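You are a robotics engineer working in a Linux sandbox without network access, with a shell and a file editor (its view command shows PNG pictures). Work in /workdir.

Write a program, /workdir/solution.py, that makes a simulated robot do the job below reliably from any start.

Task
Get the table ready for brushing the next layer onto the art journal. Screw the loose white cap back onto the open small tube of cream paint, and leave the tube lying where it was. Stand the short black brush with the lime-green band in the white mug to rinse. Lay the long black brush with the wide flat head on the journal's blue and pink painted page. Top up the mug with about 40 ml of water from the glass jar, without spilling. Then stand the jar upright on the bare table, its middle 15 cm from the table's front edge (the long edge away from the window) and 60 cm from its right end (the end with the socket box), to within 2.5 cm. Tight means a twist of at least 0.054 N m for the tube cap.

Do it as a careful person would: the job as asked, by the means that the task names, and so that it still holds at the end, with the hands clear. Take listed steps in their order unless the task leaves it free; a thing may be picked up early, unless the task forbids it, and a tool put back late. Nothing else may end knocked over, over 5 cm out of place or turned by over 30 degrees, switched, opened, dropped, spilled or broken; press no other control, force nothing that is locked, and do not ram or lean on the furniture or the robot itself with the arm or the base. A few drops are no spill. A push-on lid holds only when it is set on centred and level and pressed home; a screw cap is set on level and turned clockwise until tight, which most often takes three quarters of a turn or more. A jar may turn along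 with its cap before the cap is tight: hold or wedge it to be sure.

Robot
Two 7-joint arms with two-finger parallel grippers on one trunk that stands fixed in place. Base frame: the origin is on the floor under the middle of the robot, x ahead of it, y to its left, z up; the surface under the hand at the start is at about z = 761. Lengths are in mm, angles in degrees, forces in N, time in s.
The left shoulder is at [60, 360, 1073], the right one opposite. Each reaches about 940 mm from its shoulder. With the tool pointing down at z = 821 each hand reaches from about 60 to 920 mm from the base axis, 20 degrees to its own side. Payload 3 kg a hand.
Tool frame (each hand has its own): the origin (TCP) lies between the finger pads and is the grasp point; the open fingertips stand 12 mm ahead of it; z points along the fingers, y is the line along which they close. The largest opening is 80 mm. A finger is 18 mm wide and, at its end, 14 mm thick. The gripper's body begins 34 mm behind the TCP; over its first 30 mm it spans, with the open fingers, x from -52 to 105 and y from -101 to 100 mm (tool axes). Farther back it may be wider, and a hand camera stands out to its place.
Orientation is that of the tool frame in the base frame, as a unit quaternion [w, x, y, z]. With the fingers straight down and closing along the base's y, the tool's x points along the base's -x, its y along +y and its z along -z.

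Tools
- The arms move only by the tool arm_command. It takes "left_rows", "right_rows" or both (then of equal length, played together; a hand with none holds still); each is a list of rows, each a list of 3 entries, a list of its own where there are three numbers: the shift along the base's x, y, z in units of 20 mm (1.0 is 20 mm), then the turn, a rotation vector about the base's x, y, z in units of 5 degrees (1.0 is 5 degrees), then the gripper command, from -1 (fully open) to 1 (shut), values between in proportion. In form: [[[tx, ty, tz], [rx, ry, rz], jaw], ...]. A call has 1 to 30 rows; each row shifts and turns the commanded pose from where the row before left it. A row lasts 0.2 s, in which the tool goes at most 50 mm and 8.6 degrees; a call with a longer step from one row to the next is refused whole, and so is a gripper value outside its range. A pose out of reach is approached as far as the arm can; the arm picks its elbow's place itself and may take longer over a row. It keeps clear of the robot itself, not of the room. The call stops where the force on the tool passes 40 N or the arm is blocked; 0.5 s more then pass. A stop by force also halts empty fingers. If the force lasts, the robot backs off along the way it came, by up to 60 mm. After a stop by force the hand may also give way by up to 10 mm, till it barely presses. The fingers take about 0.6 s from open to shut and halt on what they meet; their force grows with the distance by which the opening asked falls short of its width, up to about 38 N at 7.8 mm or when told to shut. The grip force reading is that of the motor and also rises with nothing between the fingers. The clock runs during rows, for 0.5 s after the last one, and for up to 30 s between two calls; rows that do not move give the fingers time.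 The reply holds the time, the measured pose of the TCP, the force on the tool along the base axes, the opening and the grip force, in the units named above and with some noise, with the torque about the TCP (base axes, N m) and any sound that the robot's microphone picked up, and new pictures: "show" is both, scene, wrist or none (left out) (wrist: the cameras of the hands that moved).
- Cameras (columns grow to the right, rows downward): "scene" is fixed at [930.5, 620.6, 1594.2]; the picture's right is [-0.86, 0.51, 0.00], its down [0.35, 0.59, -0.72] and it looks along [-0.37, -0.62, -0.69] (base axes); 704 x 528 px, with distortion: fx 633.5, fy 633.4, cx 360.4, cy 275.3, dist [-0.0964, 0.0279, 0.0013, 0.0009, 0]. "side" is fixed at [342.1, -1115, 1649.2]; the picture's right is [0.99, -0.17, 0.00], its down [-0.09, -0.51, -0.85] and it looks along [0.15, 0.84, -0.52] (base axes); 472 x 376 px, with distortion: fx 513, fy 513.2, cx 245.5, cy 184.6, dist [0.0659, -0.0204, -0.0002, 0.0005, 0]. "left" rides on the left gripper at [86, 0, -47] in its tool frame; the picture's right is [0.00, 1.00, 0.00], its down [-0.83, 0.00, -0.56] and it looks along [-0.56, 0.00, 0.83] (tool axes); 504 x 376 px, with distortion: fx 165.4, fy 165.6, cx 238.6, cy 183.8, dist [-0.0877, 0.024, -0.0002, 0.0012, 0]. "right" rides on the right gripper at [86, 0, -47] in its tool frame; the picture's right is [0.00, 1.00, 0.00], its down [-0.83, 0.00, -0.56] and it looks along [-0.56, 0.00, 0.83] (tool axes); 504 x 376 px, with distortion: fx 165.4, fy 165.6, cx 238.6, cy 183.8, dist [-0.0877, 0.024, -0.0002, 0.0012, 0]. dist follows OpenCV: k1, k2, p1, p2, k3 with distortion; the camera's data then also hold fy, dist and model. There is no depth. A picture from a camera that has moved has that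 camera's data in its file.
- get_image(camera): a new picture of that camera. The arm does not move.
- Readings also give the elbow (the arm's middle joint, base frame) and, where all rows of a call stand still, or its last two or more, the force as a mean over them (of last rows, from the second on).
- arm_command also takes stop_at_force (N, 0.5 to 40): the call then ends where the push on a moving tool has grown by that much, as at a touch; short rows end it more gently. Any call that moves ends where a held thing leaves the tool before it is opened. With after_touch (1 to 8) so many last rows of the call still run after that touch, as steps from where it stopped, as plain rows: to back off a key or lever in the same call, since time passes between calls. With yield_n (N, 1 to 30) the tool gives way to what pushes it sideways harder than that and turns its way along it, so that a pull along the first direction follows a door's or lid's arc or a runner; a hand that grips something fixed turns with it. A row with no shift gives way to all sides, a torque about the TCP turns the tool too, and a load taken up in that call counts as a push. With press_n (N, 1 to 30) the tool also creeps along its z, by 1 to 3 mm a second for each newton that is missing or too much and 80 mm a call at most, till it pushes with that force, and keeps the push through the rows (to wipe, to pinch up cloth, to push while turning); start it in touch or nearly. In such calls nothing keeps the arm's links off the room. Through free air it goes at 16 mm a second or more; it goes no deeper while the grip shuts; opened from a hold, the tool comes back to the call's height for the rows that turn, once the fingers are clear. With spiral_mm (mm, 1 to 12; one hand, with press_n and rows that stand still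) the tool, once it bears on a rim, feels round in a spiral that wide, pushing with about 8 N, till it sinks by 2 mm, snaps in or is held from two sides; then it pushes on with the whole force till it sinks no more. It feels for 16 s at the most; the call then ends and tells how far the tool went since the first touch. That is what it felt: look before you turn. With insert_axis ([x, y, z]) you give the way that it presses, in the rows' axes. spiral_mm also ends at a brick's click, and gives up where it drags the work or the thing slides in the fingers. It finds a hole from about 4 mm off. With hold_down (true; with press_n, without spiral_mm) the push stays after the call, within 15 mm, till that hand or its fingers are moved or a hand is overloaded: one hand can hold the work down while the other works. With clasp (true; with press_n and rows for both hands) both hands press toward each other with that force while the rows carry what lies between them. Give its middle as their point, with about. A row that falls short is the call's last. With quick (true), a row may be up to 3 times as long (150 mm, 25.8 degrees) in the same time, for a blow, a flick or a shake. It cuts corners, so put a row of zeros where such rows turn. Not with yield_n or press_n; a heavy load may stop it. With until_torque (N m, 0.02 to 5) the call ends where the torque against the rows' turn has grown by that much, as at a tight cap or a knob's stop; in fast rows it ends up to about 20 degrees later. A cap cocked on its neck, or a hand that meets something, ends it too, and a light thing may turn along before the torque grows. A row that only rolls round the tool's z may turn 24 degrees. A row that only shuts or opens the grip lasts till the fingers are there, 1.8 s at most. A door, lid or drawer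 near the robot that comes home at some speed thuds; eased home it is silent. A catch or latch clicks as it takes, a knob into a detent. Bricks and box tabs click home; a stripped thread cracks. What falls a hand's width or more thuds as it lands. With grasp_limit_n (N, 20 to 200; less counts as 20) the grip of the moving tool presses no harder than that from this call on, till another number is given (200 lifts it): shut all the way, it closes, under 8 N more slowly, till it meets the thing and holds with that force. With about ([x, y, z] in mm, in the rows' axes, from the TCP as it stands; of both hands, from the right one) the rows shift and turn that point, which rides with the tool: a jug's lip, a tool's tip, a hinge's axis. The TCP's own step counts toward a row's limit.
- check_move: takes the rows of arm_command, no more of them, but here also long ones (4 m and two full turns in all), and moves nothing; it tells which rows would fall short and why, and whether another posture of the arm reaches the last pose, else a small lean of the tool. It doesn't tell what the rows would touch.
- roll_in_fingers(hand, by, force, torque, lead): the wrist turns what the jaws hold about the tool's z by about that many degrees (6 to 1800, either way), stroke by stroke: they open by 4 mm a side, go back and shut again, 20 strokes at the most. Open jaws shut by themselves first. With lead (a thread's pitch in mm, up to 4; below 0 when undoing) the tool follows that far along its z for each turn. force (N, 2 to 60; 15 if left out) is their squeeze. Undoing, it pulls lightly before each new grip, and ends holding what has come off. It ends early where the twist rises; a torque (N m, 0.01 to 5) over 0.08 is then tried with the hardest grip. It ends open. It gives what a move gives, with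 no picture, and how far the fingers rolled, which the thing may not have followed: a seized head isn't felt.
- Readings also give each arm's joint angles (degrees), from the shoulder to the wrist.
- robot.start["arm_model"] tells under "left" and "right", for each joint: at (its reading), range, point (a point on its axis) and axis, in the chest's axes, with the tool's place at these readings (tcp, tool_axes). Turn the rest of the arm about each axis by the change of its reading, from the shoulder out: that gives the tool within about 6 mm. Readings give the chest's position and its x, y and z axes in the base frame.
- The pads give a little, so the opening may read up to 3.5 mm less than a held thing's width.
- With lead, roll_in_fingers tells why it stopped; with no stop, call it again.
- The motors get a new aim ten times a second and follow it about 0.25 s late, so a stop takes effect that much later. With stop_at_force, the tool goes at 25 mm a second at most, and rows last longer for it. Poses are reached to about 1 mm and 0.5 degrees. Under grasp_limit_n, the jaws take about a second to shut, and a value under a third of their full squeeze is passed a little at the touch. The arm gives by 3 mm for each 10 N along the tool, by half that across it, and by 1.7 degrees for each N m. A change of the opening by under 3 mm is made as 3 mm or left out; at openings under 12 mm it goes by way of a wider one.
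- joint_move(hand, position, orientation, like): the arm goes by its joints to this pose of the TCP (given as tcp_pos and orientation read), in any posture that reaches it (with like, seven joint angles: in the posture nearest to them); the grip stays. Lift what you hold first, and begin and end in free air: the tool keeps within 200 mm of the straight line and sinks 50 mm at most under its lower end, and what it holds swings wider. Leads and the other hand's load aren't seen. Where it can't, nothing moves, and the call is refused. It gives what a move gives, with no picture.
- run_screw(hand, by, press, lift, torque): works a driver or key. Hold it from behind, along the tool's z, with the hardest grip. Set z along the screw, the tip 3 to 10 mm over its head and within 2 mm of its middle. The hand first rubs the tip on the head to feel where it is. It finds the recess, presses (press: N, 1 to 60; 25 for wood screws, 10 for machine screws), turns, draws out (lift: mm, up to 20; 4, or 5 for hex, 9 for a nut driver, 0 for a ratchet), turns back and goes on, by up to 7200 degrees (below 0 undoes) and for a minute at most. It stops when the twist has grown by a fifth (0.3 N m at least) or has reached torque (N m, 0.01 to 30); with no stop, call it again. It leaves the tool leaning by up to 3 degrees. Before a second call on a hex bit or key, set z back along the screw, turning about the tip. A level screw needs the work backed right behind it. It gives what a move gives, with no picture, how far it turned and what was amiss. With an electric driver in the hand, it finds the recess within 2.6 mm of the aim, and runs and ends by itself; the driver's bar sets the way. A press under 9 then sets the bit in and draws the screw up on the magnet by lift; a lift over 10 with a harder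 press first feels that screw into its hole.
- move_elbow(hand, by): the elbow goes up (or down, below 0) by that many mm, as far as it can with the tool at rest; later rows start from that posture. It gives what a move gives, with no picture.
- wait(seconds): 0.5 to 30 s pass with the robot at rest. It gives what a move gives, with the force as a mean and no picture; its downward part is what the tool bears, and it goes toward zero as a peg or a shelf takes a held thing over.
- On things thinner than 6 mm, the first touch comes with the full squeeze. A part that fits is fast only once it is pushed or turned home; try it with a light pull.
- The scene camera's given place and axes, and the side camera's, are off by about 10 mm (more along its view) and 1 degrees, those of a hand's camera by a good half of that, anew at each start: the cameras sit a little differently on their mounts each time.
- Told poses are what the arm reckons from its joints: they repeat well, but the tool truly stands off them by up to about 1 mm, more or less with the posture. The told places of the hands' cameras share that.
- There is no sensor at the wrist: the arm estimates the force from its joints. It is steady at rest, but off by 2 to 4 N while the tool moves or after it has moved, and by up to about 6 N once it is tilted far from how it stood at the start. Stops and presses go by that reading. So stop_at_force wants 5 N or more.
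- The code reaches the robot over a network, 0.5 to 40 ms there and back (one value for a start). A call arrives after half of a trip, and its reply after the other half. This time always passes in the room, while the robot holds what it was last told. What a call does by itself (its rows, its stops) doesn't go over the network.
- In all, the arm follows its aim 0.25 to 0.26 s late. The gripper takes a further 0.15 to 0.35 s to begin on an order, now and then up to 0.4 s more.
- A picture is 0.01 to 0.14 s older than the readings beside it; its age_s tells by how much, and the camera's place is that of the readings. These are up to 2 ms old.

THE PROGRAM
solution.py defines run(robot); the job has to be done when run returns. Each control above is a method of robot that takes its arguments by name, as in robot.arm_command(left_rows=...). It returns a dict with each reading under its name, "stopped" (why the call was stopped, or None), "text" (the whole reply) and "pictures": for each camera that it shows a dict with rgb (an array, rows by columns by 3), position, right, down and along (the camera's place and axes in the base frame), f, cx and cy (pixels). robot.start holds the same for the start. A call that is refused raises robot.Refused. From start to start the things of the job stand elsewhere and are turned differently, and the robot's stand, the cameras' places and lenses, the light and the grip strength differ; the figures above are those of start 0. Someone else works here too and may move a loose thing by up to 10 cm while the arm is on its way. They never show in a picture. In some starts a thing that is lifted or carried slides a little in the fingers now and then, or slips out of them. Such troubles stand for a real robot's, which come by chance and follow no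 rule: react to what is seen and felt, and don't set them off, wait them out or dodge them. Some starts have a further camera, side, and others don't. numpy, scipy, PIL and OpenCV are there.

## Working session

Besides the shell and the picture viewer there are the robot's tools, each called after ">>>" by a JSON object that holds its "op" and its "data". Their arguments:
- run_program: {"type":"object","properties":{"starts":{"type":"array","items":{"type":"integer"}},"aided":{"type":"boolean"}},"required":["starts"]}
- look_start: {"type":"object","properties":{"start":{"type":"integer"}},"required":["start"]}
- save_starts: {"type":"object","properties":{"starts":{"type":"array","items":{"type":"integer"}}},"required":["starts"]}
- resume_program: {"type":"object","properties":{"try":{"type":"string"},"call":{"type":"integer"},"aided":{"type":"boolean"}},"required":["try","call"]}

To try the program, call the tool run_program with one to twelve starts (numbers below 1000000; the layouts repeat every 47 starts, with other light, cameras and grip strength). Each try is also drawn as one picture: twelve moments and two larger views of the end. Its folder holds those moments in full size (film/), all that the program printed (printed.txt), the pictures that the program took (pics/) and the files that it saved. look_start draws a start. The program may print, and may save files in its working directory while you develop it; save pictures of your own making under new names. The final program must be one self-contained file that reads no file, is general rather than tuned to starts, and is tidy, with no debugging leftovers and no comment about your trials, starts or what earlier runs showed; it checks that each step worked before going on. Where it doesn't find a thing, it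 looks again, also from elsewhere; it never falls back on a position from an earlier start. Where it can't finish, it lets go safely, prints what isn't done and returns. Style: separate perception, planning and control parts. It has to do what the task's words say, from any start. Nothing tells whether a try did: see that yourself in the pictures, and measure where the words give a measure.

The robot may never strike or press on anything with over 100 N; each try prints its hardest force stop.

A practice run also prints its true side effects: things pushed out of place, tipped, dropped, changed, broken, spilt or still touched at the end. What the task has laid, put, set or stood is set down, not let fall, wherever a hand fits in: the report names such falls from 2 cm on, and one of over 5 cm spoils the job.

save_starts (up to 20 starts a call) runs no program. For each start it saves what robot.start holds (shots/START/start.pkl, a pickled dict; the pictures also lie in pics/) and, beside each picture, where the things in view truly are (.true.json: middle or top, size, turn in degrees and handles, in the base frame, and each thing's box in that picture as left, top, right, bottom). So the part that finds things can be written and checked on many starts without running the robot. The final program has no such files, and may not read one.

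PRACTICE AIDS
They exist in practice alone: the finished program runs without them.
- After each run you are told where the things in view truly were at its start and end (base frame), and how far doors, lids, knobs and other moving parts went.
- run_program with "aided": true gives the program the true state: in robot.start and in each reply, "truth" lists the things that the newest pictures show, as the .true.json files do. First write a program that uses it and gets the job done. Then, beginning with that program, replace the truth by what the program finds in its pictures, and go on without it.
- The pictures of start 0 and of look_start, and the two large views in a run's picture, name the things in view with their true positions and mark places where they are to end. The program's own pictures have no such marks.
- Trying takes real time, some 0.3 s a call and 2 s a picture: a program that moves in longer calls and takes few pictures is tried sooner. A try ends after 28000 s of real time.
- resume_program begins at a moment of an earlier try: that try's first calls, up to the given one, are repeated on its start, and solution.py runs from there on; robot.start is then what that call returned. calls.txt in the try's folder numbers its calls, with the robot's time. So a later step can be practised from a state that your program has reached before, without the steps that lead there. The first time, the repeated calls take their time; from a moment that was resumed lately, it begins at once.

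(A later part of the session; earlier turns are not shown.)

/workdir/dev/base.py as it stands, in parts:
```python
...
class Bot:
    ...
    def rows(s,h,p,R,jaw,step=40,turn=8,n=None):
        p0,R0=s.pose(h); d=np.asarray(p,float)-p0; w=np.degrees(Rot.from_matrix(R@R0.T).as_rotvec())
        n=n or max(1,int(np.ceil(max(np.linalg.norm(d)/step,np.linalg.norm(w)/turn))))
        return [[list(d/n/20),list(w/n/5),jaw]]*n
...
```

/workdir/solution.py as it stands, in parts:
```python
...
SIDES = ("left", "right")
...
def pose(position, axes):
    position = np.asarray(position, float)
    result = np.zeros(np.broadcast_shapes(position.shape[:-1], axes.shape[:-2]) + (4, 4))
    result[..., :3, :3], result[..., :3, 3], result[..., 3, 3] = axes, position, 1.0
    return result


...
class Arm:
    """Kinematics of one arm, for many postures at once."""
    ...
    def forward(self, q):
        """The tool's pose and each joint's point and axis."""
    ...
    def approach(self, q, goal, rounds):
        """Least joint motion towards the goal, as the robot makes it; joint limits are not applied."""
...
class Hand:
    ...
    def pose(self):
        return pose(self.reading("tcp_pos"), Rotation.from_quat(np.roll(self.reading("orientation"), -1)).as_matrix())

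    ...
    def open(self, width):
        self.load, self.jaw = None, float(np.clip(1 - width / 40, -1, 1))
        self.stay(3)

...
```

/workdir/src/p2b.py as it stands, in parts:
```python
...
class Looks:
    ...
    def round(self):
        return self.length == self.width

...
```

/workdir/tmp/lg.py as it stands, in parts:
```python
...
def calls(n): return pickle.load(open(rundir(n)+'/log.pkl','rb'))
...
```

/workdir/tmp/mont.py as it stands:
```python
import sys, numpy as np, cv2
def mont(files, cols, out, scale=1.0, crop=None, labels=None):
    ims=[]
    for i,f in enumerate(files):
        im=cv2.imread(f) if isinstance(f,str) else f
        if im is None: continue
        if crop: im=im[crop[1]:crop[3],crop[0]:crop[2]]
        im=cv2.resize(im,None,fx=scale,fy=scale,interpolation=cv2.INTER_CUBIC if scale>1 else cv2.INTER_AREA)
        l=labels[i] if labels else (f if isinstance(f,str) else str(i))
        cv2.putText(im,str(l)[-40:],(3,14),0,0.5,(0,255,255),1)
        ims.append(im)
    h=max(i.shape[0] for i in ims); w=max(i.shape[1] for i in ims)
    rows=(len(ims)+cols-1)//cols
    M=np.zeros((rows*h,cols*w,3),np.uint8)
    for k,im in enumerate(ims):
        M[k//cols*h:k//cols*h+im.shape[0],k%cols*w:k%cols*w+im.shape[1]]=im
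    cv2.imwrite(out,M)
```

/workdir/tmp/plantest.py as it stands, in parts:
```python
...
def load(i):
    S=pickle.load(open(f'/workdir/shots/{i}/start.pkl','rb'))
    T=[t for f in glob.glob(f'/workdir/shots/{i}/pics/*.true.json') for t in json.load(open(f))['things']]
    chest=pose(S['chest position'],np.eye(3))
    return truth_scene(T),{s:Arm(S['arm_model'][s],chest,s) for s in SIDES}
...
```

```bash
cd /workdir; python - <<'E'
import sys; sys.path.insert(0,'tmp')
from lg import *
for n,cs in [('25_0',(70,73)),('25_11',(73,)),('25_49',(74,))]:
    print(n)
    for c,name,k,r in calls(n):
        if c in cs:
            print(c,r.keys()); print(r.get('text'))
            side='left' if 'left_rows' in k else 'right'
            if c!=70: print(np.round([a+b for a,b,_ in k[side+'_rows']],2))
E
grep -n "^7[0-4]" runs/025_start0/calls.txt | cut -c1-400; cat dev/hooks.py
```

```text
25_0
70 dict_keys(['stopped', 'text', 't', 'left_tcp_pos', 'left_orientation', 'left_ft_force', 'left_wrist_torque', 'left_grip_width', 'left_grip_force', 'left_joint angles', 'left_elbow', 'right_tcp_pos', 'right_orientation', 'right_ft_force', 'right_wrist_torque', 'right_grip_width', 'right_grip_force', 'right_joint angles', 'right_elbow', "right joints allow a turn about the tool's z of", 'chest position', 'chest axes', 'truth'])
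t: 124.9
left_tcp_pos: [349.7, 530.3, 1110.8]
left_orientation: [-0.002, -0.174, 0.985, -0.001]
left_ft_force: [-1.2, 1.8, -0.3]
left_wrist_torque: [-0.11, -0.06, 0.04]
left_grip_width: 80.2
left_grip_force: 0.0
left_joint angles: [-5.8, -43.1, -20.6, 149.1, -14.5, 72.9, 3.4]
left_elbow: [-102.1, 373.1, 1356.9]
right_tcp_pos: [838.0, -49.2, 917.4]
right_orientation: [0.245, 0.747, 0.388, 0.48]
right_ft_force: [-1.9, 1.7, -5.2]
right_wrist_torque: [-0.04, -0.71, -0.42]
right_grip_width: 71.1
right_grip_force: 37.2
right_joint angles: [49.6, 85.8, -77.5, 36.6, -133.4, -24.5, -20.3]
right_elbow: [325.8, -171.1, 1079.1]
right joints allow a turn about the tool's z of: [160.0, -190.0]
chest position: [-0.1, 0.2, 1073.1]
chest axes: [[1.0, 0.0, 0.0002], [0.0, 1.0, -0.0003], [-0.0002, 0.0003, 1.0]]
73 dict_keys(['stopped', 'text', 't', 'left_tcp_pos', 'left_orientation', 'left_ft_force', 'left_wrist_torque', 'left_grip_width', 'left_grip_force', 'left_joint angles', 'left_elbow', 'right_tcp_pos', 'right_orientation', 'right_ft_force', 'right_wrist_torque', 'right_grip_width', 'right_grip_force', 'right_joint angles', 'right_elbow', 'right hand out of reach, approached as far as the arm can', "right joints allow a turn about the tool's z of", 'chest position', 'chest axes', 'truth'])
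t: 126.8
left_tcp_pos: [349.9, 530.1, 1110.9]
left_orientation: [-0.002, -0.174, 0.985, -0.001]
left_ft_force: [-0.9, 2.0, -0.7]
left_wrist_torque: [-0.02, -0.14, 0.17]
left_grip_width: 80.2
left_grip_force: 0.2
left_joint angles: [-5.8, -43.1, -20.7, 149.1, -14.5, 72.9, 3.3]
left_elbow: [-102.1, 373.1, 1356.9]
right_tcp_pos: [838.1, -49.4, 917.9]
right_orientation: [0.246, 0.748, 0.391, 0.476]
right_ft_force: [-1.9, 2.5, -4.4]
right_wrist_torque: [-0.09, -0.53, -0.5]
right_grip_width: 71.1
right_grip_force: 37.9
right_joint angles: [47.9, 87.2, -80.8, 32.8, -130.9, -26.9, -19.5]
right_elbow: [333.3, -180.1, 1074.9]
right hand out of reach, approached as far as the arm can: row 1 (row 1: the arm is stretched; short by 2.0 mm and 5.0 degrees)
right joints allow a turn about the tool's z of: [160.0, -190.0]
chest position: [0.1, 0.0, 1073.1]
chest axes: [[1.0, 0.0, -0.0001], [0.0, 1.0, -0.0001], [0.0001, 0.0001, 1.0]]
[[ 0.06  0.02  0.12 -0.99  0.35 -0.03]
 [ 0.02  0.06 -0.45 -1.34  0.4   0.  ]
 [ 0.03  0.08  0.12 -1.21  0.36 -0.  ]
 [ 0.    0.    0.    0.    0.    0.  ]
 [ 0.    0.    0.    0.    0.    0.  ]
 [ 0.    0.    0.    0.    0.    0.  ]
 [ 0.    0.    0.    0.    0.    0.  ]
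 [ 0.    0.    0.    0.    0.    0.  ]
 [ 0.    0.    0.    0.    0.    0.  ]
 [ 0.    0.    0.    0.    0.    0.  ]
 [-0.03 -0.08 -0.12  1.21 -0.36  0.  ]
 [-0.02 -0.06  0.45  1.34 -0.4  -0.  ]
 [-0.01 -0.02 -0.15  1.05 -0.32  0.  ]]
25_11
73 dict_keys(['stopped', 'text', 't', 'left_tcp_pos', 'left_orientation', 'left_ft_force', 'left_wrist_torque', 'left_grip_width', 'left_grip_force', 'left_joint angles', 'left_elbow', 'right_tcp_pos', 'right_orientation', 'right_ft_force', 'right_wrist_torque', 'right_grip_width', 'right_grip_force', 'right_joint angles', 'right_elbow', "right joints allow a turn about the tool's z of", 'chest position', 'chest axes', 'truth'])
t: 126.5
left_tcp_pos: [350.2, 530.0, 1110.9]
left_orientation: [0.0, -0.173, 0.985, 0.0]
left_ft_force: [1.9, -2.4, 0.4]
left_wrist_torque: [0.2, 0.11, 0.01]
left_grip_width: 80.1
left_grip_force: 0.0
left_joint angles: [-5.7, -43.3, -20.7, 149.2, -14.7, 72.6, 3.2]
left_elbow: [-102.0, 373.1, 1355.9]
right_tcp_pos: [809.5, 107.2, 917.4]
right_orientation: [-0.342, 0.855, -0.191, 0.34]
right_ft_force: [0.9, -0.9, -2.0]
right_wrist_torque: [-0.15, -0.1, -0.22]
right_grip_width: 71.8
right_grip_force: 19.7
right_joint angles: [10.6, 69.3, 29.4, 56.7, -89.1, 6.1, -61.9]
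right_elbow: [367.9, -261.0, 1117.1]
right joints allow a turn about the tool's z of: [180.0, -140.0]
chest position: [0.2, 0.1, 1073.2]
chest axes: [[1.0, 0.0, -0.0001], [0.0, 1.0, -0.0001], [0.0001, 0.0001, 1.0]]
[[-0.01 -0.03  0.13  0.9   0.68 -0.05]
 [ 0.03 -0.04 -0.52  1.11  0.85 -0.  ]
 [ 0.05 -0.06  0.13  0.98  0.76  0.  ]
 [ 0.    0.    0.    0.    0.    0.  ]
 [ 0.    0.    0.    0.    0.    0.  ]
 [ 0.    0.    0.    0.    0.    0.  ]
 [ 0.    0.    0.    0.    0.    0.  ]
 [ 0.    0.    0.    0.    0.    0.  ]
 [ 0.    0.    0.    0.    0.    0.  ]
 [ 0.    0.    0.    0.    0.    0.  ]
 [-0.05  0.06 -0.13 -0.98 -0.76 -0.  ]
 [-0.03  0.04  0.52 -1.11 -0.85  0.  ]
 [-0.01  0.01 -0.15 -0.87 -0.67 -0.  ]]
25_49
74 dict_keys(['stopped', 'text', 't', 'left_tcp_pos', 'left_orientation', 'left_ft_force', 'left_wrist_torque', 'left_grip_width', 'left_grip_force', 'left_joint angles', 'left_elbow', 'right_tcp_pos', 'right_orientation', 'right_ft_force', 'right_wrist_torque', 'right_grip_width', 'right_grip_force', 'right_joint angles', 'right_elbow', "left joints allow a turn about the tool's z of", 'chest position', 'chest axes', 'truth'])
t: 138.8
left_tcp_pos: [746.0, -126.0, 917.4]
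left_orientation: [0.33, 0.814, 0.222, 0.424]
left_ft_force: [-1.6, -3.2, -4.2]
left_wrist_torque: [0.0, -0.27, 0.7]
left_grip_width: 71.4
left_grip_force: 32.4
left_joint angles: [22.1, 53.5, 16.1, 72.5, -130.4, 18.0, -3.0]
left_elbow: [329.8, 226.1, 1196.9]
right_tcp_pos: [350.0, -529.9, 1111.1]
right_orientation: [0.0, 0.173, 0.985, 0.0]
right_ft_force: [0.3, 1.1, -0.8]
right_wrist_torque: [-0.09, 0.13, -0.04]
right_grip_width: 79.9
right_grip_force: 0.0
right_joint angles: [-31.5, -40.3, 0.9, 149.7, 0.6, 70.7, -11.1]
right_elbow: [-60.0, -284.9, 1367.1]
left joints allow a turn about the tool's z of: [280.0, -170.0]
chest position: [-0.1, 0.1, 1072.8]
chest axes: [[1.0, 0.0, -0.0001], [0.0, 1.0, 0.0], [0.0001, 0.0, 1.0]]
[[ 0.02 -0.03  0.16 -0.82  0.71  0.07]
 [ 0.03  0.04 -0.46 -1.06  0.91  0.  ]
 [ 0.05  0.06  0.12 -0.96  0.82 -0.  ]
 [ 0.    0.    0.    0.    0.    0.  ]
 [ 0.    0.    0.    0.    0.    0.  ]
 [ 0.    0.    0.    0.    0.    0.  ]
 [ 0.    0.    0.    0.    0.    0.  ]
 [ 0.    0.    0.    0.    0.    0.  ]
 [ 0.    0.    0.    0.    0.    0.  ]
 [ 0.    0.    0.    0.    0.    0.  ]
 [-0.05 -0.06 -0.12  0.96 -0.82  0.  ]
 [-0.03 -0.04  0.46  1.06 -0.91 -0.  ]
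 [-0.01 -0.01 -0.15  0.84 -0.71  0.  ]]
70:70 124.9 s arm_command
71:71 126.0 s wait
72:72 126.0 s get_image
73:73 126.8 s arm_command
74:74 130.3 s arm_command


# ---- development hooks
import pickle,sys,time,traceback
TRUTH={}; SHOTS=[]; JOB=[]; NCALL=[0]; LOG=[]
WATCH=('small cream paint tube','lime-banded brush','wide flat brush','rinsing mug','water jar','art journal','cap')
class Spy:
    def __init__(s,robot):
        s.r=robot; s.start=robot.start; s.Refused=robot.Refused; s.note(robot.start)
    def note(s,r):
        for t in r.get('truth') or []:
            n=t['name']
            if n=='tube cap': n='cap' if 33<max(t['size'])<40 and min(t['size'])>17 and sorted(t['size'])[1]>33 else 'othercap'
            o=TRUTH.get(n)
            if o and n in WATCH and JOB and np.linalg.norm(np.subtract(o['centre'],t['centre']))>12:
                d=[np.round(h.pose[:3,3]-o['centre']) for h in JOB[0].hands.values()]
                if all(np.linalg.norm(x)>30 or h.jaw<1 for x,h in zip(d,JOB[0].hands.values())) and all(h.jaw<1 for h in JOB[0].hands.values()): print('  MOVED',n,o['centre'],o['yaw'],'->',t['centre'],t['yaw'],'call',NCALL[0],'hands',*d)
            TRUTH[n]=t
    def __getattr__(s,n):
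        f=getattr(s.r,n)
        def g(**k):
            NCALL[0]+=1; r=f(**k); s.note(r)
            LOG.append((NCALL[0],n,k,{a:b for a,b in r.items() if a not in('pictures',)}))
            for l in r['text'].split('\n'):
                if any(w in l for w in('sound','hear','thud','click','crack')): print('  SOUND',NCALL[0],l[:150])
            if r.get('stopped') and 'stop_at_force' not in k: print('  STOP',NCALL[0],n,r['stopped'])
            if n=='get_image':
                fr=sys._getframe(); names=[]
                while fr: names.append(fr.f_code.co_name); fr=fr.f_back
                names=[x for x in names if x not in('g','picture','look','<listcomp>','<lambda>')]
                h=JOB[0].hands.get(k['camera'])
                SHOTS.append(dict(call=NCALL[0],side=k['camera'],pic=r['pictures'][k['camera']],truth=r.get('truth'),where=names[:names.index('run')][::-1] if 'run' in names else names,
                    poses={a:b.pose for a,b in JOB[0].hands.items()},pose=h.pose if h else None,width=h.width if h else None,t=JOB[0].hands['left'].readings['t'],things=dict((a,(b.x,b.y,b.yaw)) for a,b in JOB[0].scene.things.items())))
            return r
        return g
_init=Job.__init__
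def _i(self,robot): _init(self,robot); JOB.append(self)
Job.__init__=_i
_run=run
def run(robot):
    t0=time.process_time()
    try: _run(Spy(robot))
    except Exception: traceback.print_exc(limit=-3,file=sys.stdout)
    finally:
        pickle.dump(SHOTS,open('looks.pkl','wb')); pickle.dump(LOG,open('log.pkl','wb')); print('cpu',round(time.process_time()-t0))
```

```bash
cd /workdir; sed -n '1,108p;183,327p' src/p3_planning.py
```

```text
# ======================================================================================
# Planning
# ======================================================================================

TRAVEL_HEIGHT = 330.0
FINGER_TIP, FINGER_HALF_WIDTH, FINGER_THICKNESS = 12.0, 9.0, 14.0
CAP_GRIP_HEIGHT, TUBE_GRIP_HEIGHT, TUBE_GRIP_AHEAD = 13.5, 14.5, 18.0
NECK_IN_HAND = np.array([TUBE_GRIP_AHEAD - TUBE_LENGTH / 2, 0.0, 1.2])
CAPPING_YAW = 100.0
CAPPING_AXES = tool_axes(CAPPING_YAW)
LEANING_TILT, LEANING = 20.0, {"back": 40.0, "least": 70.0}
POURING_TILTS = {"brim": 38.0, "flowing": 62.0, "peak": 84.0}
WEIR_RATE, WEIR_HOLDS_BACK = 0.00206, 7.5
JAR_GRIP_HEIGHT, JAR_NECK_GRIP_HEIGHT, JAR_LIFTS = 84.0, 124.5, (34.0, 115.0)


def box_points(low, high, spacing):
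    axes = [np.linspace(a, b, int(np.ceil((b - a) / spacing)) + 1) for a, b in zip(low, high)]
    points = np.stack(combinations(*axes), -1)
    return points[((points == low) | (points == high)).any(1)]


HAND_BODY = np.vstack([box_points([-24, -102, -100], [24, 102, -34], 24),
                       box_points([-52, -22, -85], [-26, 22, -34], 26),
                       box_points([62, -24, -95], [106, 24, -34], 24)]
                      + [ring(52, z, 12) for z in (-110, -140, -170)])
ARM_BALL = np.vstack([ring(62, 0, 12), ring(44, -44, 8), [[0, 0, -62]]])
JAR_SHELL = np.vstack([ring(JAR_RADIUS, z, 16) for z in (0, 24, 48, 72, 96)]
                      + [ring(JAR_NECK, z, 16) for z in (112, JAR_HEIGHT)])


def finger_points(opening):
    inner = opening / 2
    one = np.vstack([box_points([-FINGER_HALF_WIDTH, inner, -8], [FINGER_HALF_WIDTH, inner + FINGER_THICKNESS, FINGER_TIP], 10),
                     box_points([-10, inner, -34], [10, inner + 26, -20], 20)])
    return np.vstack([one, one * [1, -1, 1]])


POURING_HAND = np.vstack([HAND_BODY, finger_points(2 * JAR_RADIUS)])


class Arm:
    """Kinematics of one arm, for many postures at once."""

    def __init__(self, model, chest, side):
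        self.side = side
        self.rest = np.radians(model["at"])
        self.low, self.high = np.radians(model["range"]).T
        self.points = carried(chest, np.array(model["point"]))
        self.axes = unit(model["axis"]) @ chest[:3, :3].T
        self.tool = chest @ pose(model["tcp"], Rotation.from_matrix(np.transpose(model["tool_axes"])).as_matrix())
        self.cross = np.array([np.cross(np.eye(3), axis) for axis in self.axes])
        self.shoulder = self.points[0]

    def forward(self, q):
        """The tool's pose and each joint's point and axis."""
        axes, origin = np.tile(np.eye(3), (len(q), 1, 1)), np.zeros((len(q), 3))
        joints, spins = [], []
        for angle, point, axis, cross in zip((q - self.rest).T[..., None, None], self.points, self.axes, self.cross):
            joints.append(axes @ point + origin)
            spins.append(axes @ axis)
            axes = axes @ (np.eye(3) + np.sin(angle) * cross + (1 - np.cos(angle)) * (cross @ cross))
            origin = joints[-1] - axes @ point
        return pose(origin, axes) @ self.tool, np.stack(joints, 1), np.stack(spins, 1)

    def approach(self, q, goal, rounds):
        """Least joint motion towards the goal, as the robot makes it; joint limits are not applied."""
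        lever = 200.0
        for remaining in range(rounds, -1, -1):
            tool, joints, spins = self.forward(q)
            shift, spin = difference(tool, goal)
            error = np.hstack([shift, lever * np.radians(spin)])
            if not remaining:
                return q, np.linalg.norm(error, axis=1), joints
            rates = np.concatenate([np.cross(spins, tool[:, None, :3, 3] - joints), lever * spins], 2)
            damping = np.eye(6) * (25 + 0.02 * (error ** 2).sum(1))[:, None, None]
            step = (rates @ np.linalg.solve(np.swapaxes(rates, 1, 2) @ rates + damping, error[..., None]))[..., 0]
            q = q + step * np.minimum(1, 0.4 / np.abs(step).max(1).clip(1e-9))[:, None]

    def postures(self, goals, swivels=0.0, twists=0.0):
        """One posture for each goal, found from an elbow swung sideways by the swivel and a twisted forearm."""
        q = np.tile([0.0, 40, 0, 95, 0, 50, 0], (len(goals), 1))
        q[:, 0] = yaw_of(goals[:, :3, 3] - self.shoulder) - 0.7 * swivels
        q[:, 2], q[:, 4] = swivels, twists - 0.8 * swivels
        q = np.radians(q)
        facing = np.swapaxes(self.forward(q)[0][:, :3, :3], 1, 2) @ goals[:, :3, :3]
        q[:, 6] = np.arctan2(facing[:, 1, 0] - facing[:, 0, 1], facing[:, 0, 0] + facing[:, 1, 1])
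        q, error, _ = self.approach(q, goals, 22)
        middle = (self.low + self.high) / 2
        return middle + np.radians(wrap(np.degrees(q - middle))), error

    def strain(self, q, joints):
        """Cost of nearing a joint limit, full stretch, full fold or the trunk; infinite beyond them."""
        room = np.degrees(np.minimum(q - self.low, self.high - q))
        room[:, 3] = np.minimum(np.degrees(q[:, 3]) - 30, 158 - np.degrees(q[:, 3]))
        inward = (200 - joints[:, 3, 1] * np.sign(self.shoulder[1])).clip(0)
        cost = ((1 - room / 15).clip(0) ** 2).sum(1) * 4 + (inward / 100) ** 2
        return np.where(room.min(1) < 2, np.inf, cost)

    def reaches(self, goals):
        """Whether upper arm and forearm are long enough for these tool poses."""
        elbow, wrist = self.points[3], self.points[5]
        x, y, z = carried(np.linalg.inv(self.tool), wrist[None])[0]
        shoulder = np.einsum("...i,...ij->...j", self.shoulder - goals[..., :3, 3], goals[..., :3, :3])
        needed = np.hypot(np.hypot(shoulder[..., 0], shoulder[..., 1]) - np.hypot(x, y), shoulder[..., 2] - z)
        return needed < np.linalg.norm(elbow - self.shoulder) + np.linalg.norm(wrist - elbow) - 1.5


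class Options:
    """Many routes of one shape for one arm: named tool poses in order, and what each route costs."""
    arm: Arm
    poses: dict
    cost: np.ndarray
    opening: float
    tightest: str
    load: np.ndarray = None
    loaded: tuple = ()
    notes: dict = field(default_factory=dict)
    twists: tuple = (0.0,)

    def subset(self, chosen):
        return replace(self, poses=entries(self.poses, chosen), cost=self.cost[chosen], notes=entries(self.notes, chosen),
                       load=None if self.load is None else self.load[chosen])

    def risk(self, relief, poses, names):
        risk = relief.hand_risk(poses, self.opening)
        return risk + relief.load_risk(poses, self.load) if set(names) <= set(self.loaded) else risk

    def screened(self, relief):
        """The routes whose named poses are near enough and clear, cheapest first."""
        options = self.subset(np.all([self.arm.reaches(p) for p in self.poses.values()], 0) & np.isfinite(self.cost))
        risk = np.zeros(len(options.cost))
        for name in sorted(self.poses, key=lambda name: name != self.tightest):
            risk = np.maximum(risk, options.risk(relief, options.poses[name], [name]))
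            options, risk = options.subset(np.isfinite(risk)), risk[np.isfinite(risk)]
        return options.subset(np.argsort(options.cost + risk, kind="stable"))

    def traced(self, relief, q, names):
        """Follows the named poses from the postures q; gives the postures at each and the worst cost on the way."""
        postures, worst = {names[0]: q}, np.zeros(len(q))
        for a, b in zip(names, names[1:]):
            shift, spin = difference(self.poses[a], self.poses[b])
            steps = int(max(np.linalg.norm(shift, axis=1).max() / 30, np.linalg.norm(spin, axis=1).max() / 10)) + 1
            for share in np.arange(1, steps + 1) / steps:
                goals = between(self.poses[a], self.poses[b], share)
                q, error, joints = self.arm.approach(q, goals, 4)
                cost = self.arm.strain(q, joints) + relief.arm_risk(joints) + self.risk(relief, goals, [a, b])
                worst = np.maximum(worst, np.where(error > 2, np.inf, cost))
            postures[b] = q
        return postures, worst


@dataclass
class Route:
    """One chosen route, with the arm's posture at each named pose."""
    side: str
    poses: dict
    postures: dict
    cost: float
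    opening: float
    notes: dict


def entries(table, index):
    return {name: column[index] for name, column in table.items()}


def feasible_routes(options, relief, posture=None, batches=4, size=60):
    """Traces the most promising options. With a posture the routes begin in it, else in the best of several."""
    options, routes = options.screened(relief), []
    names = list(options.poses)
    pivot = 0 if posture is not None else names.index(options.tightest)
    if posture is None and len(options.cost):
        options = options.subset(np.arange(min(len(options.cost), 1500)))
        options = options.subset(options.arm.postures(options.poses[options.tightest], np.zeros(len(options.cost)))[1] < 12)
    for first in range(0, min(len(options.cost), batches * size), size):
        if routes and min(route.cost for route in routes) < options.cost[first] + 1:
            break
        index = np.arange(first, min(first + size, len(options.cost)))
        if posture is None:
            index, swivels, twists = combinations(index, [-70.0, -35.0, 0.0, 35.0, 70.0], options.twists)
            q, error = options.arm.postures(options.poses[options.tightest][index], swivels, twists)
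            usable = (error < 0.5) & np.isfinite(options.arm.strain(q, options.arm.forward(q)[1]))
            index, q = index[usable], q[usable]
        else:
            q = np.tile(posture, (len(index), 1))
        if not len(index):
            continue
        batch = options.subset(index)
        earlier, cost_before = batch.traced(relief, q, names[pivot::-1])
        later, cost_after = batch.traced(relief, q, names[pivot:])
        cost = batch.cost + np.maximum(cost_before, cost_after)
        routes += [Route(options.arm.side, entries(batch.poses, i), entries(earlier | later, i), cost[i], options.opening,
                         entries(batch.notes, i))
                   for i in np.flatnonzero(np.isfinite(cost))]
    return sorted(routes, key=lambda route: route.cost)


def eased_steps(path, shift, spin):
    """Poses along straight lines through the path, at most this far apart, with a gentle start and end."""
    poses = []
    for a, b in zip(path, path[1:]):
        length = max(np.linalg.norm(part) / most for part, most in zip(difference(a, b), (shift, spin)))
        pace = np.ones(int(length) + 1 + 2 * (length > 2))
        pace[[0, -1]] = 0.5
        poses += [between(a, b, share) for share in np.cumsum(pace) / pace.sum()]
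    return poses


def parking_pose(arm):
    outward = np.sign(arm.shoulder[1])
    return pose(arm.shoulder * [1, 1, 0] + [290, 170 * outward, TABLE + TRAVEL_HEIGHT + 20], tool_axes(20 * outward))


def overhead(arm, poses, height):
    """Easy poses at the given height, from which the hand can come down to these poses."""
    offset = poses[..., :3, 3] - arm.shoulder
    distance = np.linalg.norm(offset[..., :2], axis=-1, keepdims=True)
    position = arm.shoulder + offset * distance.clip(330, 700) / distance
    position[..., 2] = height
    fingers = poses[..., :3, 2]
    lean = np.degrees(np.arccos((-fingers[..., 2]).clip(-1, 1)))
    return pose(position, turn(unit(np.cross(UP, fingers)), 0.4 * lean) @ poses[..., :3, :3])


def descent(arm, final, approach):
    """The poses by which a hand comes from travel height to a final pose."""
    above = shifted(approach, UP * 90)
    return {"entry": overhead(arm, above, TABLE + TRAVEL_HEIGHT), "above": above, "near": approach, "final": final}


def cheapest(route_lists):
    return min(itertools.chain(*route_lists), key=lambda route: route.cost, default=None)


def with_sequel(routes, kind_of, sequel):
    """The route that is cheapest together with the one that the sequel, a planner, finds to follow it."""
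    best, tried = None, set()
    for route in sorted(routes, key=lambda route: route.cost):
        if kind_of(route) in tried:
            continue
        if len(tried) > (12 if best else 40) or best and route.cost + 1 > best.cost:
            break
        tried.add(kind_of(route))
        following = sequel(route)
        if following and (best is None or route.cost + following.cost < best.cost):
            best = replace(route, cost=route.cost + following.cost)
    return best


def posture_kind(route, stage):
    return route.side, *np.degrees(route.postures[stage]) // 20
```

```bash
cd /workdir; sed -n '557,673p' src/p3_planning.py
```

```text
def jar_grips(yaw, pitch):
    """Tool poses on the jar's body with the camera on top, in the frame of the jar's base."""
    short = 4.0 + (90 - pitch) / 7
    return pose(UP * JAR_GRIP_HEIGHT - np.asarray(short)[..., None] * heading(yaw), tool_axes(yaw, pitch, 180))


def tipped_jar(scene, direction, tilt, in_jar, aside, back=14.0, least=20.0):
    """Tool poses that hold the jar's lip over the mug, as low as hand and jar can go.

    The jar's x axis points the way that it tips; in_jar is the tool's pose in the jar's frame.
    """
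    lean = turn([0, 1, 0], tilt)
    offset = np.stack(np.broadcast_arrays(-back, aside, 0.0), -1)
    tipped = pose(offset - lean @ JAR_LIP, lean)
    height = least
    for points in (carried(tipped, JAR_SHELL), carried(tipped @ in_jar, POURING_HAND)):
        over_mug = np.linalg.norm(points[..., :2], axis=-1) < MUG_RADIUS + 6
        height = np.maximum(height, 7 - np.where(over_mug, points[..., 2], np.inf).min(-1))
    return pose(scene.things["mug"].point(TABLE + MUG_HEIGHT + height), turn(UP, direction)) @ tipped @ in_jar


def pouring_options(arm, scene):
    """Ways to take the jar from the side and tip it over the mug by rolling the hand."""
    jar, mug = (scene.things[name].point(TABLE) for name in ("jar", "mug"))
    pitch, way, slant, oblique, aside = combinations(
        [76.0, 83, 90], [-1.0, 1], [0.0, -15, 15, -30, 30, -45, 45, -60, 60, -75, 75], [0.0, 15, 30], [0.0, 12])
    direction = yaw_of(mug - arm.shoulder) + slant + way * (90 - oblique)
    in_jar, sideways = jar_grips(-way * (90 - oblique), pitch), way * aside
    tipped = {"leaning": tipped_jar(scene, direction, 0 * pitch + LEANING_TILT, in_jar, sideways, **LEANING)}
    for name, tilt in POURING_TILTS.items():
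        tipped[name] = tipped_jar(scene, direction, 0 * pitch + tilt, in_jar, sideways)
    fall = carried(tipped["flowing"] @ np.linalg.inv(in_jar), JAR_LIP[None])[:, 0, 2] - TABLE - MUG_HEIGHT
    cost = np.abs(slant) / 90 + oblique / 60 + aside / 20 + (fall - 20) / 15
    index, swerve, lift = combinations(np.arange(len(cost)), [0.0, -20, 20, -40, 40, -60, 60, -85, 85], JAR_LIFTS)
    grips = shifted(jar_grips(yaw_of(jar - arm.shoulder) + swerve, pitch[index]), jar)
    forward, lifts = heading(yaw_of(grips[:, :3, 2])), lift[:, None] * UP
    near = shifted(grips, UP * 15 - 52 * forward)
    beside = pose(mug - 120 * heading(direction), turn(UP, direction)) @ in_jar
    poses = {"entry": overhead(arm, near, TABLE + TRAVEL_HEIGHT), "above": shifted(near, UP * 95 - 10 * forward),
             "near": near, "final": grips, "lifted": shifted(grips, lifts), "beside": shifted(beside[index], lifts)}
    return Options(arm, poses | entries(tipped, index), cost[index] + np.abs(swerve) / 60 + lift / 100, 80, "peak",
                   carried(np.linalg.inv(in_jar), JAR_SHELL)[index], ("lifted", "beside", *tipped),
                   entries({"direction": direction, "aside": sideways, "held": in_jar}, index),
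                   (0.0, 180.0))


def with_jar_setting(arms, scene, routes, last):
    return with_sequel(routes, lambda route: posture_kind(route, last),
                       lambda route: plan_jar_setting(arms[route.side], scene, route.poses[last], route.postures[last],
                                                      route.notes["held"], scene.jar_goal))


def pouring_routes(arms, scene, relief, **search):
    return [route for arm in arms.values() for route in feasible_routes(pouring_options(arm, scene), relief, **search)]


def plan_pouring(arms, scene):
    return with_jar_setting(arms, scene, pouring_routes(arms, scene, Relief(scene, ["jar"]), batches=8, size=120), "beside")


def fetching_routes(arms, scene, relief):
    """Ways to take a hemmed-in jar from above by its neck, to carry it to where it can be taken from the side."""
    jar, routes = scene.things["jar"].point(TABLE), []
    for arm in arms.values():
        swerve, pitch, lift = combinations(np.arange(-90.0, 91, 30), [20.0, 35, 50], JAR_LIFTS)
        axes = tool_axes(yaw_of(jar - arm.shoulder) + swerve, pitch)
        in_jar, grips = pose(UP * JAR_NECK_GRIP_HEIGHT, axes), pose(jar + UP * JAR_NECK_GRIP_HEIGHT, axes)
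        poses = descent(arm, grips, shifted(grips, UP * 45)) | {"lifted": shifted(grips, UP * lift[:, None])}
        routes += feasible_routes(Options(arm, poses, np.abs(swerve) / 90 + lift / 100, 80, "final", notes={"held": in_jar}), relief)
    return routes


def plan_jar_fetching(arms, scene):
    return with_jar_setting(arms, scene, fetching_routes(arms, scene, Relief(scene, ["jar"])), "lifted")


def leaning_costs(scene, routes, count):
    """For each side to which the brush may lean in the mug, the cost of the best jar route that it leaves open."""
    rods = rod_points(leaning_brush(scene, *combinations(np.arange(count) * 360.0 / count, [30.0, 38.0])))[:, 14::3]
    costs = np.full(count, 30.0)
    for route in sorted(routes, key=lambda route: route.cost):
        if route.cost > min(costs.max(), costs.min() + 4):
            break
        hand_and_jar = np.vstack([POURING_HAND, carried(np.linalg.inv(route.notes["held"]), JAR_SHELL)])
        swept = carried(np.array(list(route.poses.values())), hand_and_jar).reshape(-1, 3)
        gap = cKDTree(swept[swept[:, 2] < TABLE + 220]).query(rods)[0].reshape(count, -1).min(1)
        costs = np.minimum(costs, route.cost + ((55 - gap).clip(0) / 10) ** 2)
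    return costs - costs.min()


def rate_leaning_sides(arms, scene, count=12):
    relief = Relief(scene, ["jar", "short brush"])
    routes = pouring_routes(arms, scene, relief, size=300)
    if routes:
        return leaning_costs(scene, routes, count)
    fetched = replace(scene, things=scene.things | {"jar": scene.jar_goal})
    return (leaning_costs(scene, fetching_routes(arms, scene, relief), count)
            + leaning_costs(scene, pouring_routes(arms, fetched, relief, size=300), count))


def plan_jar_setting(arm, scene, start, posture, in_jar, goal):
    """Carries the jar from where the hand is to the goal, upright and as low as it can."""
    yaw, bow, lift = combinations(np.arange(-180.0, 180, 15), [0.0, -120, 120], JAR_LIFTS)
    jar = start @ np.linalg.inv(in_jar)
    level = pose(jar[:3, 3] * [1, 1, 0] + UP * (TABLE + lift)[:, None], turn(UP, yaw_of(jar[:3, 0]))) @ in_jar
    finals = pose(goal.point(TABLE), turn(UP, yaw)) @ in_jar
    above = shifted(finals, UP * lift[:, None])
    midway = shifted(between(level, above, 0.5), bow[:, None] * unit(np.cross(UP, goal.point(0.0) - jar[:3, 3])))
    clear = shifted(finals, UP * 15 - 52 * finals[:, :3, 2])
    poses = {"start": np.tile(start, (len(yaw), 1, 1)), "level": level, "midway": midway, "above": above, "final": finals,
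             "clear": clear, "away": shifted(clear, UP * 95)}
    cost = np.linalg.norm(difference(level, finals)[1], axis=1) / 180 + np.abs(bow) / 200 + lift / 100
    load = np.tile(carried(np.linalg.inv(in_jar), JAR_SHELL), (len(yaw), 1, 1))
    options = Options(arm, poses, cost, 80, "final", load, ("level", "midway", "above", "final"))
    return cheapest([feasible_routes(options, Relief(scene, ["jar"]), posture, size=72)])
```

```bash
cd /workdir; cat > tmp/t19.py <<'E'
import sys; sys.path.insert(0,'/workdir/tmp'); sys.path.insert(0,'/workdir')
from lg import *
import solution as S, pickle
from solution import *
st=pickle.load(open('/workdir/shots/0/start.pkl','rb'))
chest=pose(st['chest position'],np.transpose(st['chest axes']))
arms={s:Arm(st['arm_model'][s],chest,s) for s in SIDES}
for n in sys.argv[1:]:
    L=calls(n); prev=None
    for c,name,k,r in L:
        if name=='arm_command':
            side='left' if 'left_rows' in k else 'right'; rows=k[side+'_rows']
            z=[np.abs(a+b).max()<1e-6 for a,b,_ in rows]
            if len(rows)>6 and z[3] and not z[0] and 'stop_at_force' not in k:
                q=np.radians(prev[side+'_joint angles'])[None]; arm=arms[side]; P=arm.forward(q)[0][0]
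                print(n,c,side,'dt',round(r['t']-prev['t'],1),len(rows),np.round(prev[side+'_joint angles']),'grip',prev[side+'_grip_force'],[x for x in r['text'].split('\n') if 'reach' in x or 'slow' in x])
                for a,b,_ in rows[:3]:
                    P=pose(P[:3,3]+20*np.array(a),Rot.from_rotvec(np.radians(5*np.array(b))).as_matrix()@P[:3,:3])
                    q2,e,_j=arm.approach(q,P[None],8); print('    ',np.degrees(q2-q).round(1)[0],e.round(1)); q=q2
        prev=r if name!='get_image' else prev
E
python tmp/t19.py 25_0 25_11 25_49 25_5 25_7 25_58 25_63 24_0 24_7 24_49 17_11
```

```text
25_0 73 right dt 0.8 13 [  48.   87.  -80.   34. -132.  -26.  -19.] grip 37.8 ['right hand out of reach, approached as far as the arm can: row 1 (row 1: the arm is stretched; short by 2.0 mm and 5.0 degrees)']
     [ -9.1   9.9 -40.6 -15.4  34.5 -13.2   2.3] [25.5]
     [ 0.1  1.5 -2.2  0.  -1.8 -2.8 -2.6] [40.4]
     [-0.1  0.5 -2.6  0.   0.3 -2.9 -4. ] [52.9]
25_11 73 right dt 3.2 13 [ 11.  69.  29.  57. -87.   6. -63.] grip 19.8 []
     [-2.4  1.2  4.   1.   5.1 -1.  -3.9] [0.]
     [-2.8  3.8  5.7 -0.   6.1 -1.1 -6.3] [0.]
     [-3.1  2.5  6.4  1.3  5.4  0.3 -6.3] [0.]
25_49 74 left dt 3.2 13 [  22.   54.   17.   72. -132.   17.   -2.] grip 33.0 []
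     [-1.5  0.7  1.3 -1.3  2.  -3.2  1.3] [0.]
     [-2.3  2.6  2.3 -2.5 -0.4 -3.9  3.6] [0.]
     [-1.9  1.4  1.6 -1.9  1.8 -4.   1.5] [0.]
25_5 74 left dt 3.5 13 [  17.   64.   18.   57. -121.   18.  -22.] grip 34.7 []
     [-1.5  0.4  1.6 -0.4  2.5 -2.6  0.6] [0.]
     [-1.9  1.6  2.2 -1.4  4.6 -3.6 -1.1] [0.]
     [-1.9  1.9  2.3 -1.2  5.3 -3.2 -2.2] [0.]
25_7 73 right dt 3.3 13 [ 29.  64. -20.  58. 108.   7.  31.] grip 30.0 []
     [ 1.4  2.9 -1.7 -2.  -3.5 -2.9  1.2] [0.]
     [ 2.5  1.5 -3.2  0.6 -8.8 -2.7  6.2] [0.]
     [ 3.   1.7 -4.6  1.4 -8.7 -1.5  7.8] [0.]
25_58 73 right dt 3.2 13 [  45.   48.  -31.   89.  -87.   25. -104.] grip 27.1 []
     [ -1.3  -0.6   2.1  -0.4   6.    2.  -11.1] [0.]
     [ -1.4   1.    2.5  -1.4   5.4   3.4 -11.2] [0.]
     [ -1.1   0.    2.3  -1.4   4.5   3.8 -10.1] [0.]
25_63 73 right dt 3.2 13 [  27.   39.    7.   95.  -89.   47. -115.] grip 19.1 []
     [ 0.5  0.8  0.7 -2.   4.   3.7 -7.9] [0.]
     [ 0.9  2.6  0.3 -2.8  2.7  4.3 -7.4] [0.]
     [ 0.8  1.3  0.4 -2.6  2.6  4.2 -7.3] [0.]
24_0 218 right dt 3.4 13 [  36.   67.  -19.   54.  -76.   16. -130.] grip 37.4 []
     [-0.8 -0.6  2.9  0.   3.1  3.2 -9.5] [0.]
     [ -0.7   1.5   3.   -2.1   3.3   5.  -10.7] [0.]
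     [-0.3  0.7  2.4 -2.1  2.7  4.9 -9.5] [0.]
24_0 235 right dt 2.2 8 [  36.   67.  -21.   54.  -72.   17. -136.] grip 37.9 []
     [-0.7 -0.8  3.2  0.   3.   4.  -9.7] [0.]
     [ -0.6   1.8   2.8  -2.7   2.8   5.2 -10.1] [0.]
     [-0.2  0.4  1.2 -1.2  1.2  2.5 -4.6] [0.]
24_7 218 right dt 3.2 13 [ 30.  70. -15.  48. 115.   6.  23.] grip 29.8 []
     [ 1.8  0.8 -2.2  0.3 -8.3 -2.3  5.9] [0.]
     [  2.4   3.2  -4.   -0.7 -10.   -2.4   8.4] [0.]
     [  3.2   1.2  -5.8   2.3 -10.2  -0.8  10.4] [0.]
24_49 217 left dt 3.3 13 [  17.   59.   15.   64. -139.   11.    1.] grip 32.7 []
     [-1.5  1.3  1.2 -2.4  2.9 -4.1  0.6] [0.]
     [-1.8  3.2  1.9 -3.6  2.1 -4.5  1.3] [0.]
     [-0.5  1.7 -0.8 -2.8  6.2 -5.  -1.1] [0.]
17_11 307 right dt 2.7 11 [  3.  76.  37.  53. -75.   5. -86.] grip 20.5 []
     [-1.9  3.3  5.3 -0.2  4.6  0.4 -5.5] [0.]
     [-3.2  2.6  7.6  1.6  5.7  1.6 -6.9] [0.]
     [-2.3  2.5  6.2  0.9  4.2  1.7 -5. ] [0.]
```

```bash
cd /workdir; cat src/p2d.py; ls runs/025_start11 runs/025_start11/film
```

```text
def find_neck(views, guess):
    """The tip of the upright tube's neck, where a dot of paint lies in a white ring."""
    def score(tips, _=None):
        dot, white = (np.array([view.colours(tips[:, None] + ring(radius, 0, 12)) @ YELLOW for view in views]) for radius in (1.5, 4.3))
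        return np.nan_to_num(np.tanh(dot - white)).mean((0, 2))

    across = np.arange(-12, 12.1, 1.5)
    tips = guess + points_at(across, across, np.arange(-21, 12.1, 1.5))
    tip = climb(score, tips[score(tips).argmax()], [1, 1, 1], (0.8, 0.4, 0.2))
    return tip if score(tip[None])[0] > 0.45 else None


def standing_frames(mug, stances):
    """Frames of the short brush in the mug, given the side on which it leans on the rim and the place of its tip."""
    rim = mug.point(TABLE + MUG_HEIGHT) + heading(stances[:, 0]) * (MUG_BORE - 4)
    tip = mug.point(TABLE + MUG_FLOOR + 3) + heading(stances[:, 0]) * stances[:, 1:2] + heading(stances[:, 0] + 90) * stances[:, 2:]
    down = unit(tip - rim)
    level = unit(np.cross(UP, down))
    return pose(tip - down * BRUSH_LENGTH["short brush"] / 2, np.stack([down, level, np.cross(down, level)], -1))


def find_standing_brush(views, mug, least_score):
    """The tip and the end of the short brush as it leans in the mug, if it is there."""
    def score(stances, spread):
        return evidence(views, lambda eye, gap: lime_band_cues(eye, gap, -30, 0.0), standing_frames(mug, stances), spread)[0]

    stances = np.stack(combinations(np.arange(0.0, 360, 6), np.arange(-38, 1, 9.5), np.arange(-27, 28, 9)), -1)
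    stances = stances[np.hypot(stances[:, 1], stances[:, 2]) < MUG_BORE + 2]
    fits = np.array([climb(score, stances[i], [2, 2, 2], (1.5, 0.7)) for i in np.argsort(-score(stances, 3.0))[:6]])
    scores = score(fits, 0.0)
    ends = carried(standing_frames(mug, fits)[scores.argmax()], np.outer([0.5, -0.5], X_AXIS) * BRUSH_LENGTH["short brush"])
    return ends if scores.max() > least_score else None


def find_held_jar(view, held):
    """The tool's pose in the frame of the jar, which may have slid between the pads, from the bright rings of its neck."""
    def frames(slides):
        return view.tool @ shifted(np.linalg.inv(held), slides)

    def score(slides, spread):
        return evidence([view], glass_ring_cues, frames(slides), spread)[0]

    slides = points_at(np.arange(-24, 24.1, 1.5), 0, np.arange(-12, 12.1, 1.5))
    best = climb(score, slides[score(slides, 1.0).argmax()], [1, 0.5, 1], (1.0, 0.5, 0.25))
    return np.linalg.inv(frames(best[None])[0]) @ view.tool if score(best[None], 0.0)[0] > 0.25 else held


def water_level(view, jar):
    """How high the green water stands in the jar, given the jar's frame; None if its outline is not clear."""
    outward = ring(1, 0, 72)

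    def score(shifts, _=None):
        edge = carried(jar, shifts * [0, 0, 1])[:, None] + shifts[:, None] * [1, 1, 0] + outward * WATER_RADIUS
        gap = 1.5 * np.linalg.norm(edge - view.centre, axis=-1, keepdims=True) / view.matrix[0, 0]
        across = gap * unit(np.cross(np.cross(UP, outward), view.centre - edge))
        deep, inner, outer = (view.colours(edge + side * across) @ GREEN for side in (-3, -1, 1))
        hidden = np.zeros(inner.shape, bool)
        eye, local = (carried(np.linalg.inv(jar), points) for points in (view.centre[None], edge))
        for radius, z, thickness in JAR_RINGS:
            crossing = local + (eye - local) * ((z - local[..., 2:]) / (eye[:, 2] - local[..., 2:]))
            hidden |= np.abs(np.linalg.norm(crossing[..., :2], axis=-1) - radius) < thickness + 3
        support = np.where(hidden, np.nan, np.tanh(inner.clip(None, 0.4) - outer.clip(-1.0, 0.1)) * (1.2 + 3 * deep).clip(0, 1))
        return np.nansum(support, 1) / (np.isfinite(support).sum(1) + 8) - 0.02 * (shifts[:, :2] ** 2).sum(1)

    shifts = points_at([-1.2, 0, 1.2], [-1.2, 0, 1.2], np.arange(30, 88.1, 1))
    best = climb(score, shifts[score(shifts).argmax()], [0.5, 0.5, 1], (0.8, 0.4, 0.2, 0.1))
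    return float(best[2]) if score(best[None])[0] > 0.15 else None


class Sight:
    """Keeps the scene up to date from the pictures that the hands take."""
    WORK_AREA = Grid(290, 1080, -560, 560, 2.0)

    def __init__(self, scene):
        self.scene = scene
        self.cameras = {side: Camera() for side in SIDES}

    def view(self, side, picture, tool, opening):
        return View(self.cameras[side], picture, tool, opening)

    def take_in(self, views):
        """Reads the whole table from the views of a survey; gives the names of what it could not find."""
        scene, things = self.scene, {}
        if scene.clutter is None:
            calibrate(views)
            balance_colours(views)
        scene.standing_brush = None
        for name, looks in LOOKS.items():
            if name == "cap" and scene.capped or name == "short brush" and scene.standing_brush is not None:
                continue
            page = things.get("page")
            things[name], score = best_fit(views, name, spots_on_table(views, name, self.WORK_AREA, page, 8), page)
            print("  dbg found", name, np.round([things[name].x, things[name].y, things[name].yaw], 1), round(score, 2))
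            if score < looks.least_score:
                return [name]
            if name == "mug":
                things[name] = replace(things[name], yaw=handle_direction(views, things[name]))
                scene.standing_brush = find_standing_brush(views, things[name], 0.35)
        scene.jar_goal = scene.jar_goal or find_jar_goal(views, things["page"])
        if scene.jar_goal is None:
            return ["the table's edges"]
        scene.things = things
        scene.clutter = find_clutter(views, scene)
        return []

    def follow(self, name, views):
        """Updates a thing from ever newer views, and the tall things near it; tells whether the thing is still to be seen."""
        for other in {"mug", "jar"} & set(self.scene.things) - {name}:
            self.relocate(other, views[-1], 0.45)
        found = self.relocate(name, views[-1], LOOKS[name].least_score)
        if found == "in place":
            spot, score = fitted(views, name, self.scene.things[name], self.scene.things["page"])
            if score > LOOKS[name].least_score:
                self.put(name, spot)
        return found != "lost"

    def relocate(self, name, view, least_score):
        """Checks a thing against one view, and looks round for it where its known place fits less than well."""
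        known, page = self.scene.things[name], self.scene.things["page"]
        if share_seen([view], name, known, page) < 0.5:
            return "hidden"
        score = fitted([view], name, known, page)[1]
        if score < least_score + 0.1:
            spot, better = best_fit([view], name, spots_nearby([view], name, known, page), page)
            if better > max(score + 0.15, least_score) and share_seen([view], name, spot, page) > 0.6:
                print("  dbg moved", name, known, spot, round(score, 2), round(better, 2))
                self.put(name, spot)
                return "moved"
        return "in place" if score > 0.6 * least_score else "lost"

    def put(self, name, spot):
        scene, known = self.scene, self.scene.things[name]
        if LOOKS[name].round or name == "page":
            spot = replace(spot, yaw=known.yaw + (name == "page") * wrap(2 * (spot.yaw - known.yaw)) / 2)
        if name == "mug" and scene.standing_brush is not None:
            scene.standing_brush = scene.standing_brush + spot.point(0.0) - known.point(0.0)
        scene.things[name] = spot
runs/025_start11:
calls.txt
film
film.png
log.pkl
looks.pkl
pics
printed.txt
solution.py

runs/025_start11/film:
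00_0s.png
01_12s.png
02_18s.png
03_31s.png
04_43s.png
05_56s.png
06_84s.png
07_97s.png
08_113s.png
09_130s.png
10_138s.png
11_151s.png
```

```bash
cd /workdir; cat > solution.py <<'E'
import numpy as np
from scipy.spatial.transform import Rotation as R
def run(robot):
    rows=[[[-0.01,-0.03,0.13],[0.9,0.68,-0.05],1.0],[[0.03,-0.04,-0.52],[1.11,0.85,0],1.0],[[0.05,-0.06,0.13],[0.98,0.76,0],1.0]]
    s=robot.start
    o=lambda r:R.from_quat(np.roll(r['right_orientation'],-1))
    r0=robot.wait(seconds=0.5)
    print(robot.check_move(right_rows=rows)['text'])
    r=robot.arm_command(right_rows=rows)
    print('asked',5*np.sum([x[1] for x in rows],0),'got',(o(r)*o(r0).inv()).as_rotvec(degrees=True).round(1),r['t']-r0['t'],r['right_joint angles'],r0['right_joint angles'])
    print([x for x in r['text'].split('\n') if 'reach' in x])
    for i in range(2):
        r=robot.wait(seconds=0.5)
        print((o(r)*o(r0).inv()).as_rotvec(degrees=True).round(1),r['right_joint angles'],r['right_grip_force'],r['right_grip_width'])
        robot.get_image(camera='right')
    back=[[list(-np.array(a)),list(-np.array(b)),c] for a,b,c in rows[::-1]]
    robot.arm_command(right_rows=back)
E
```

```text
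(no output)
```

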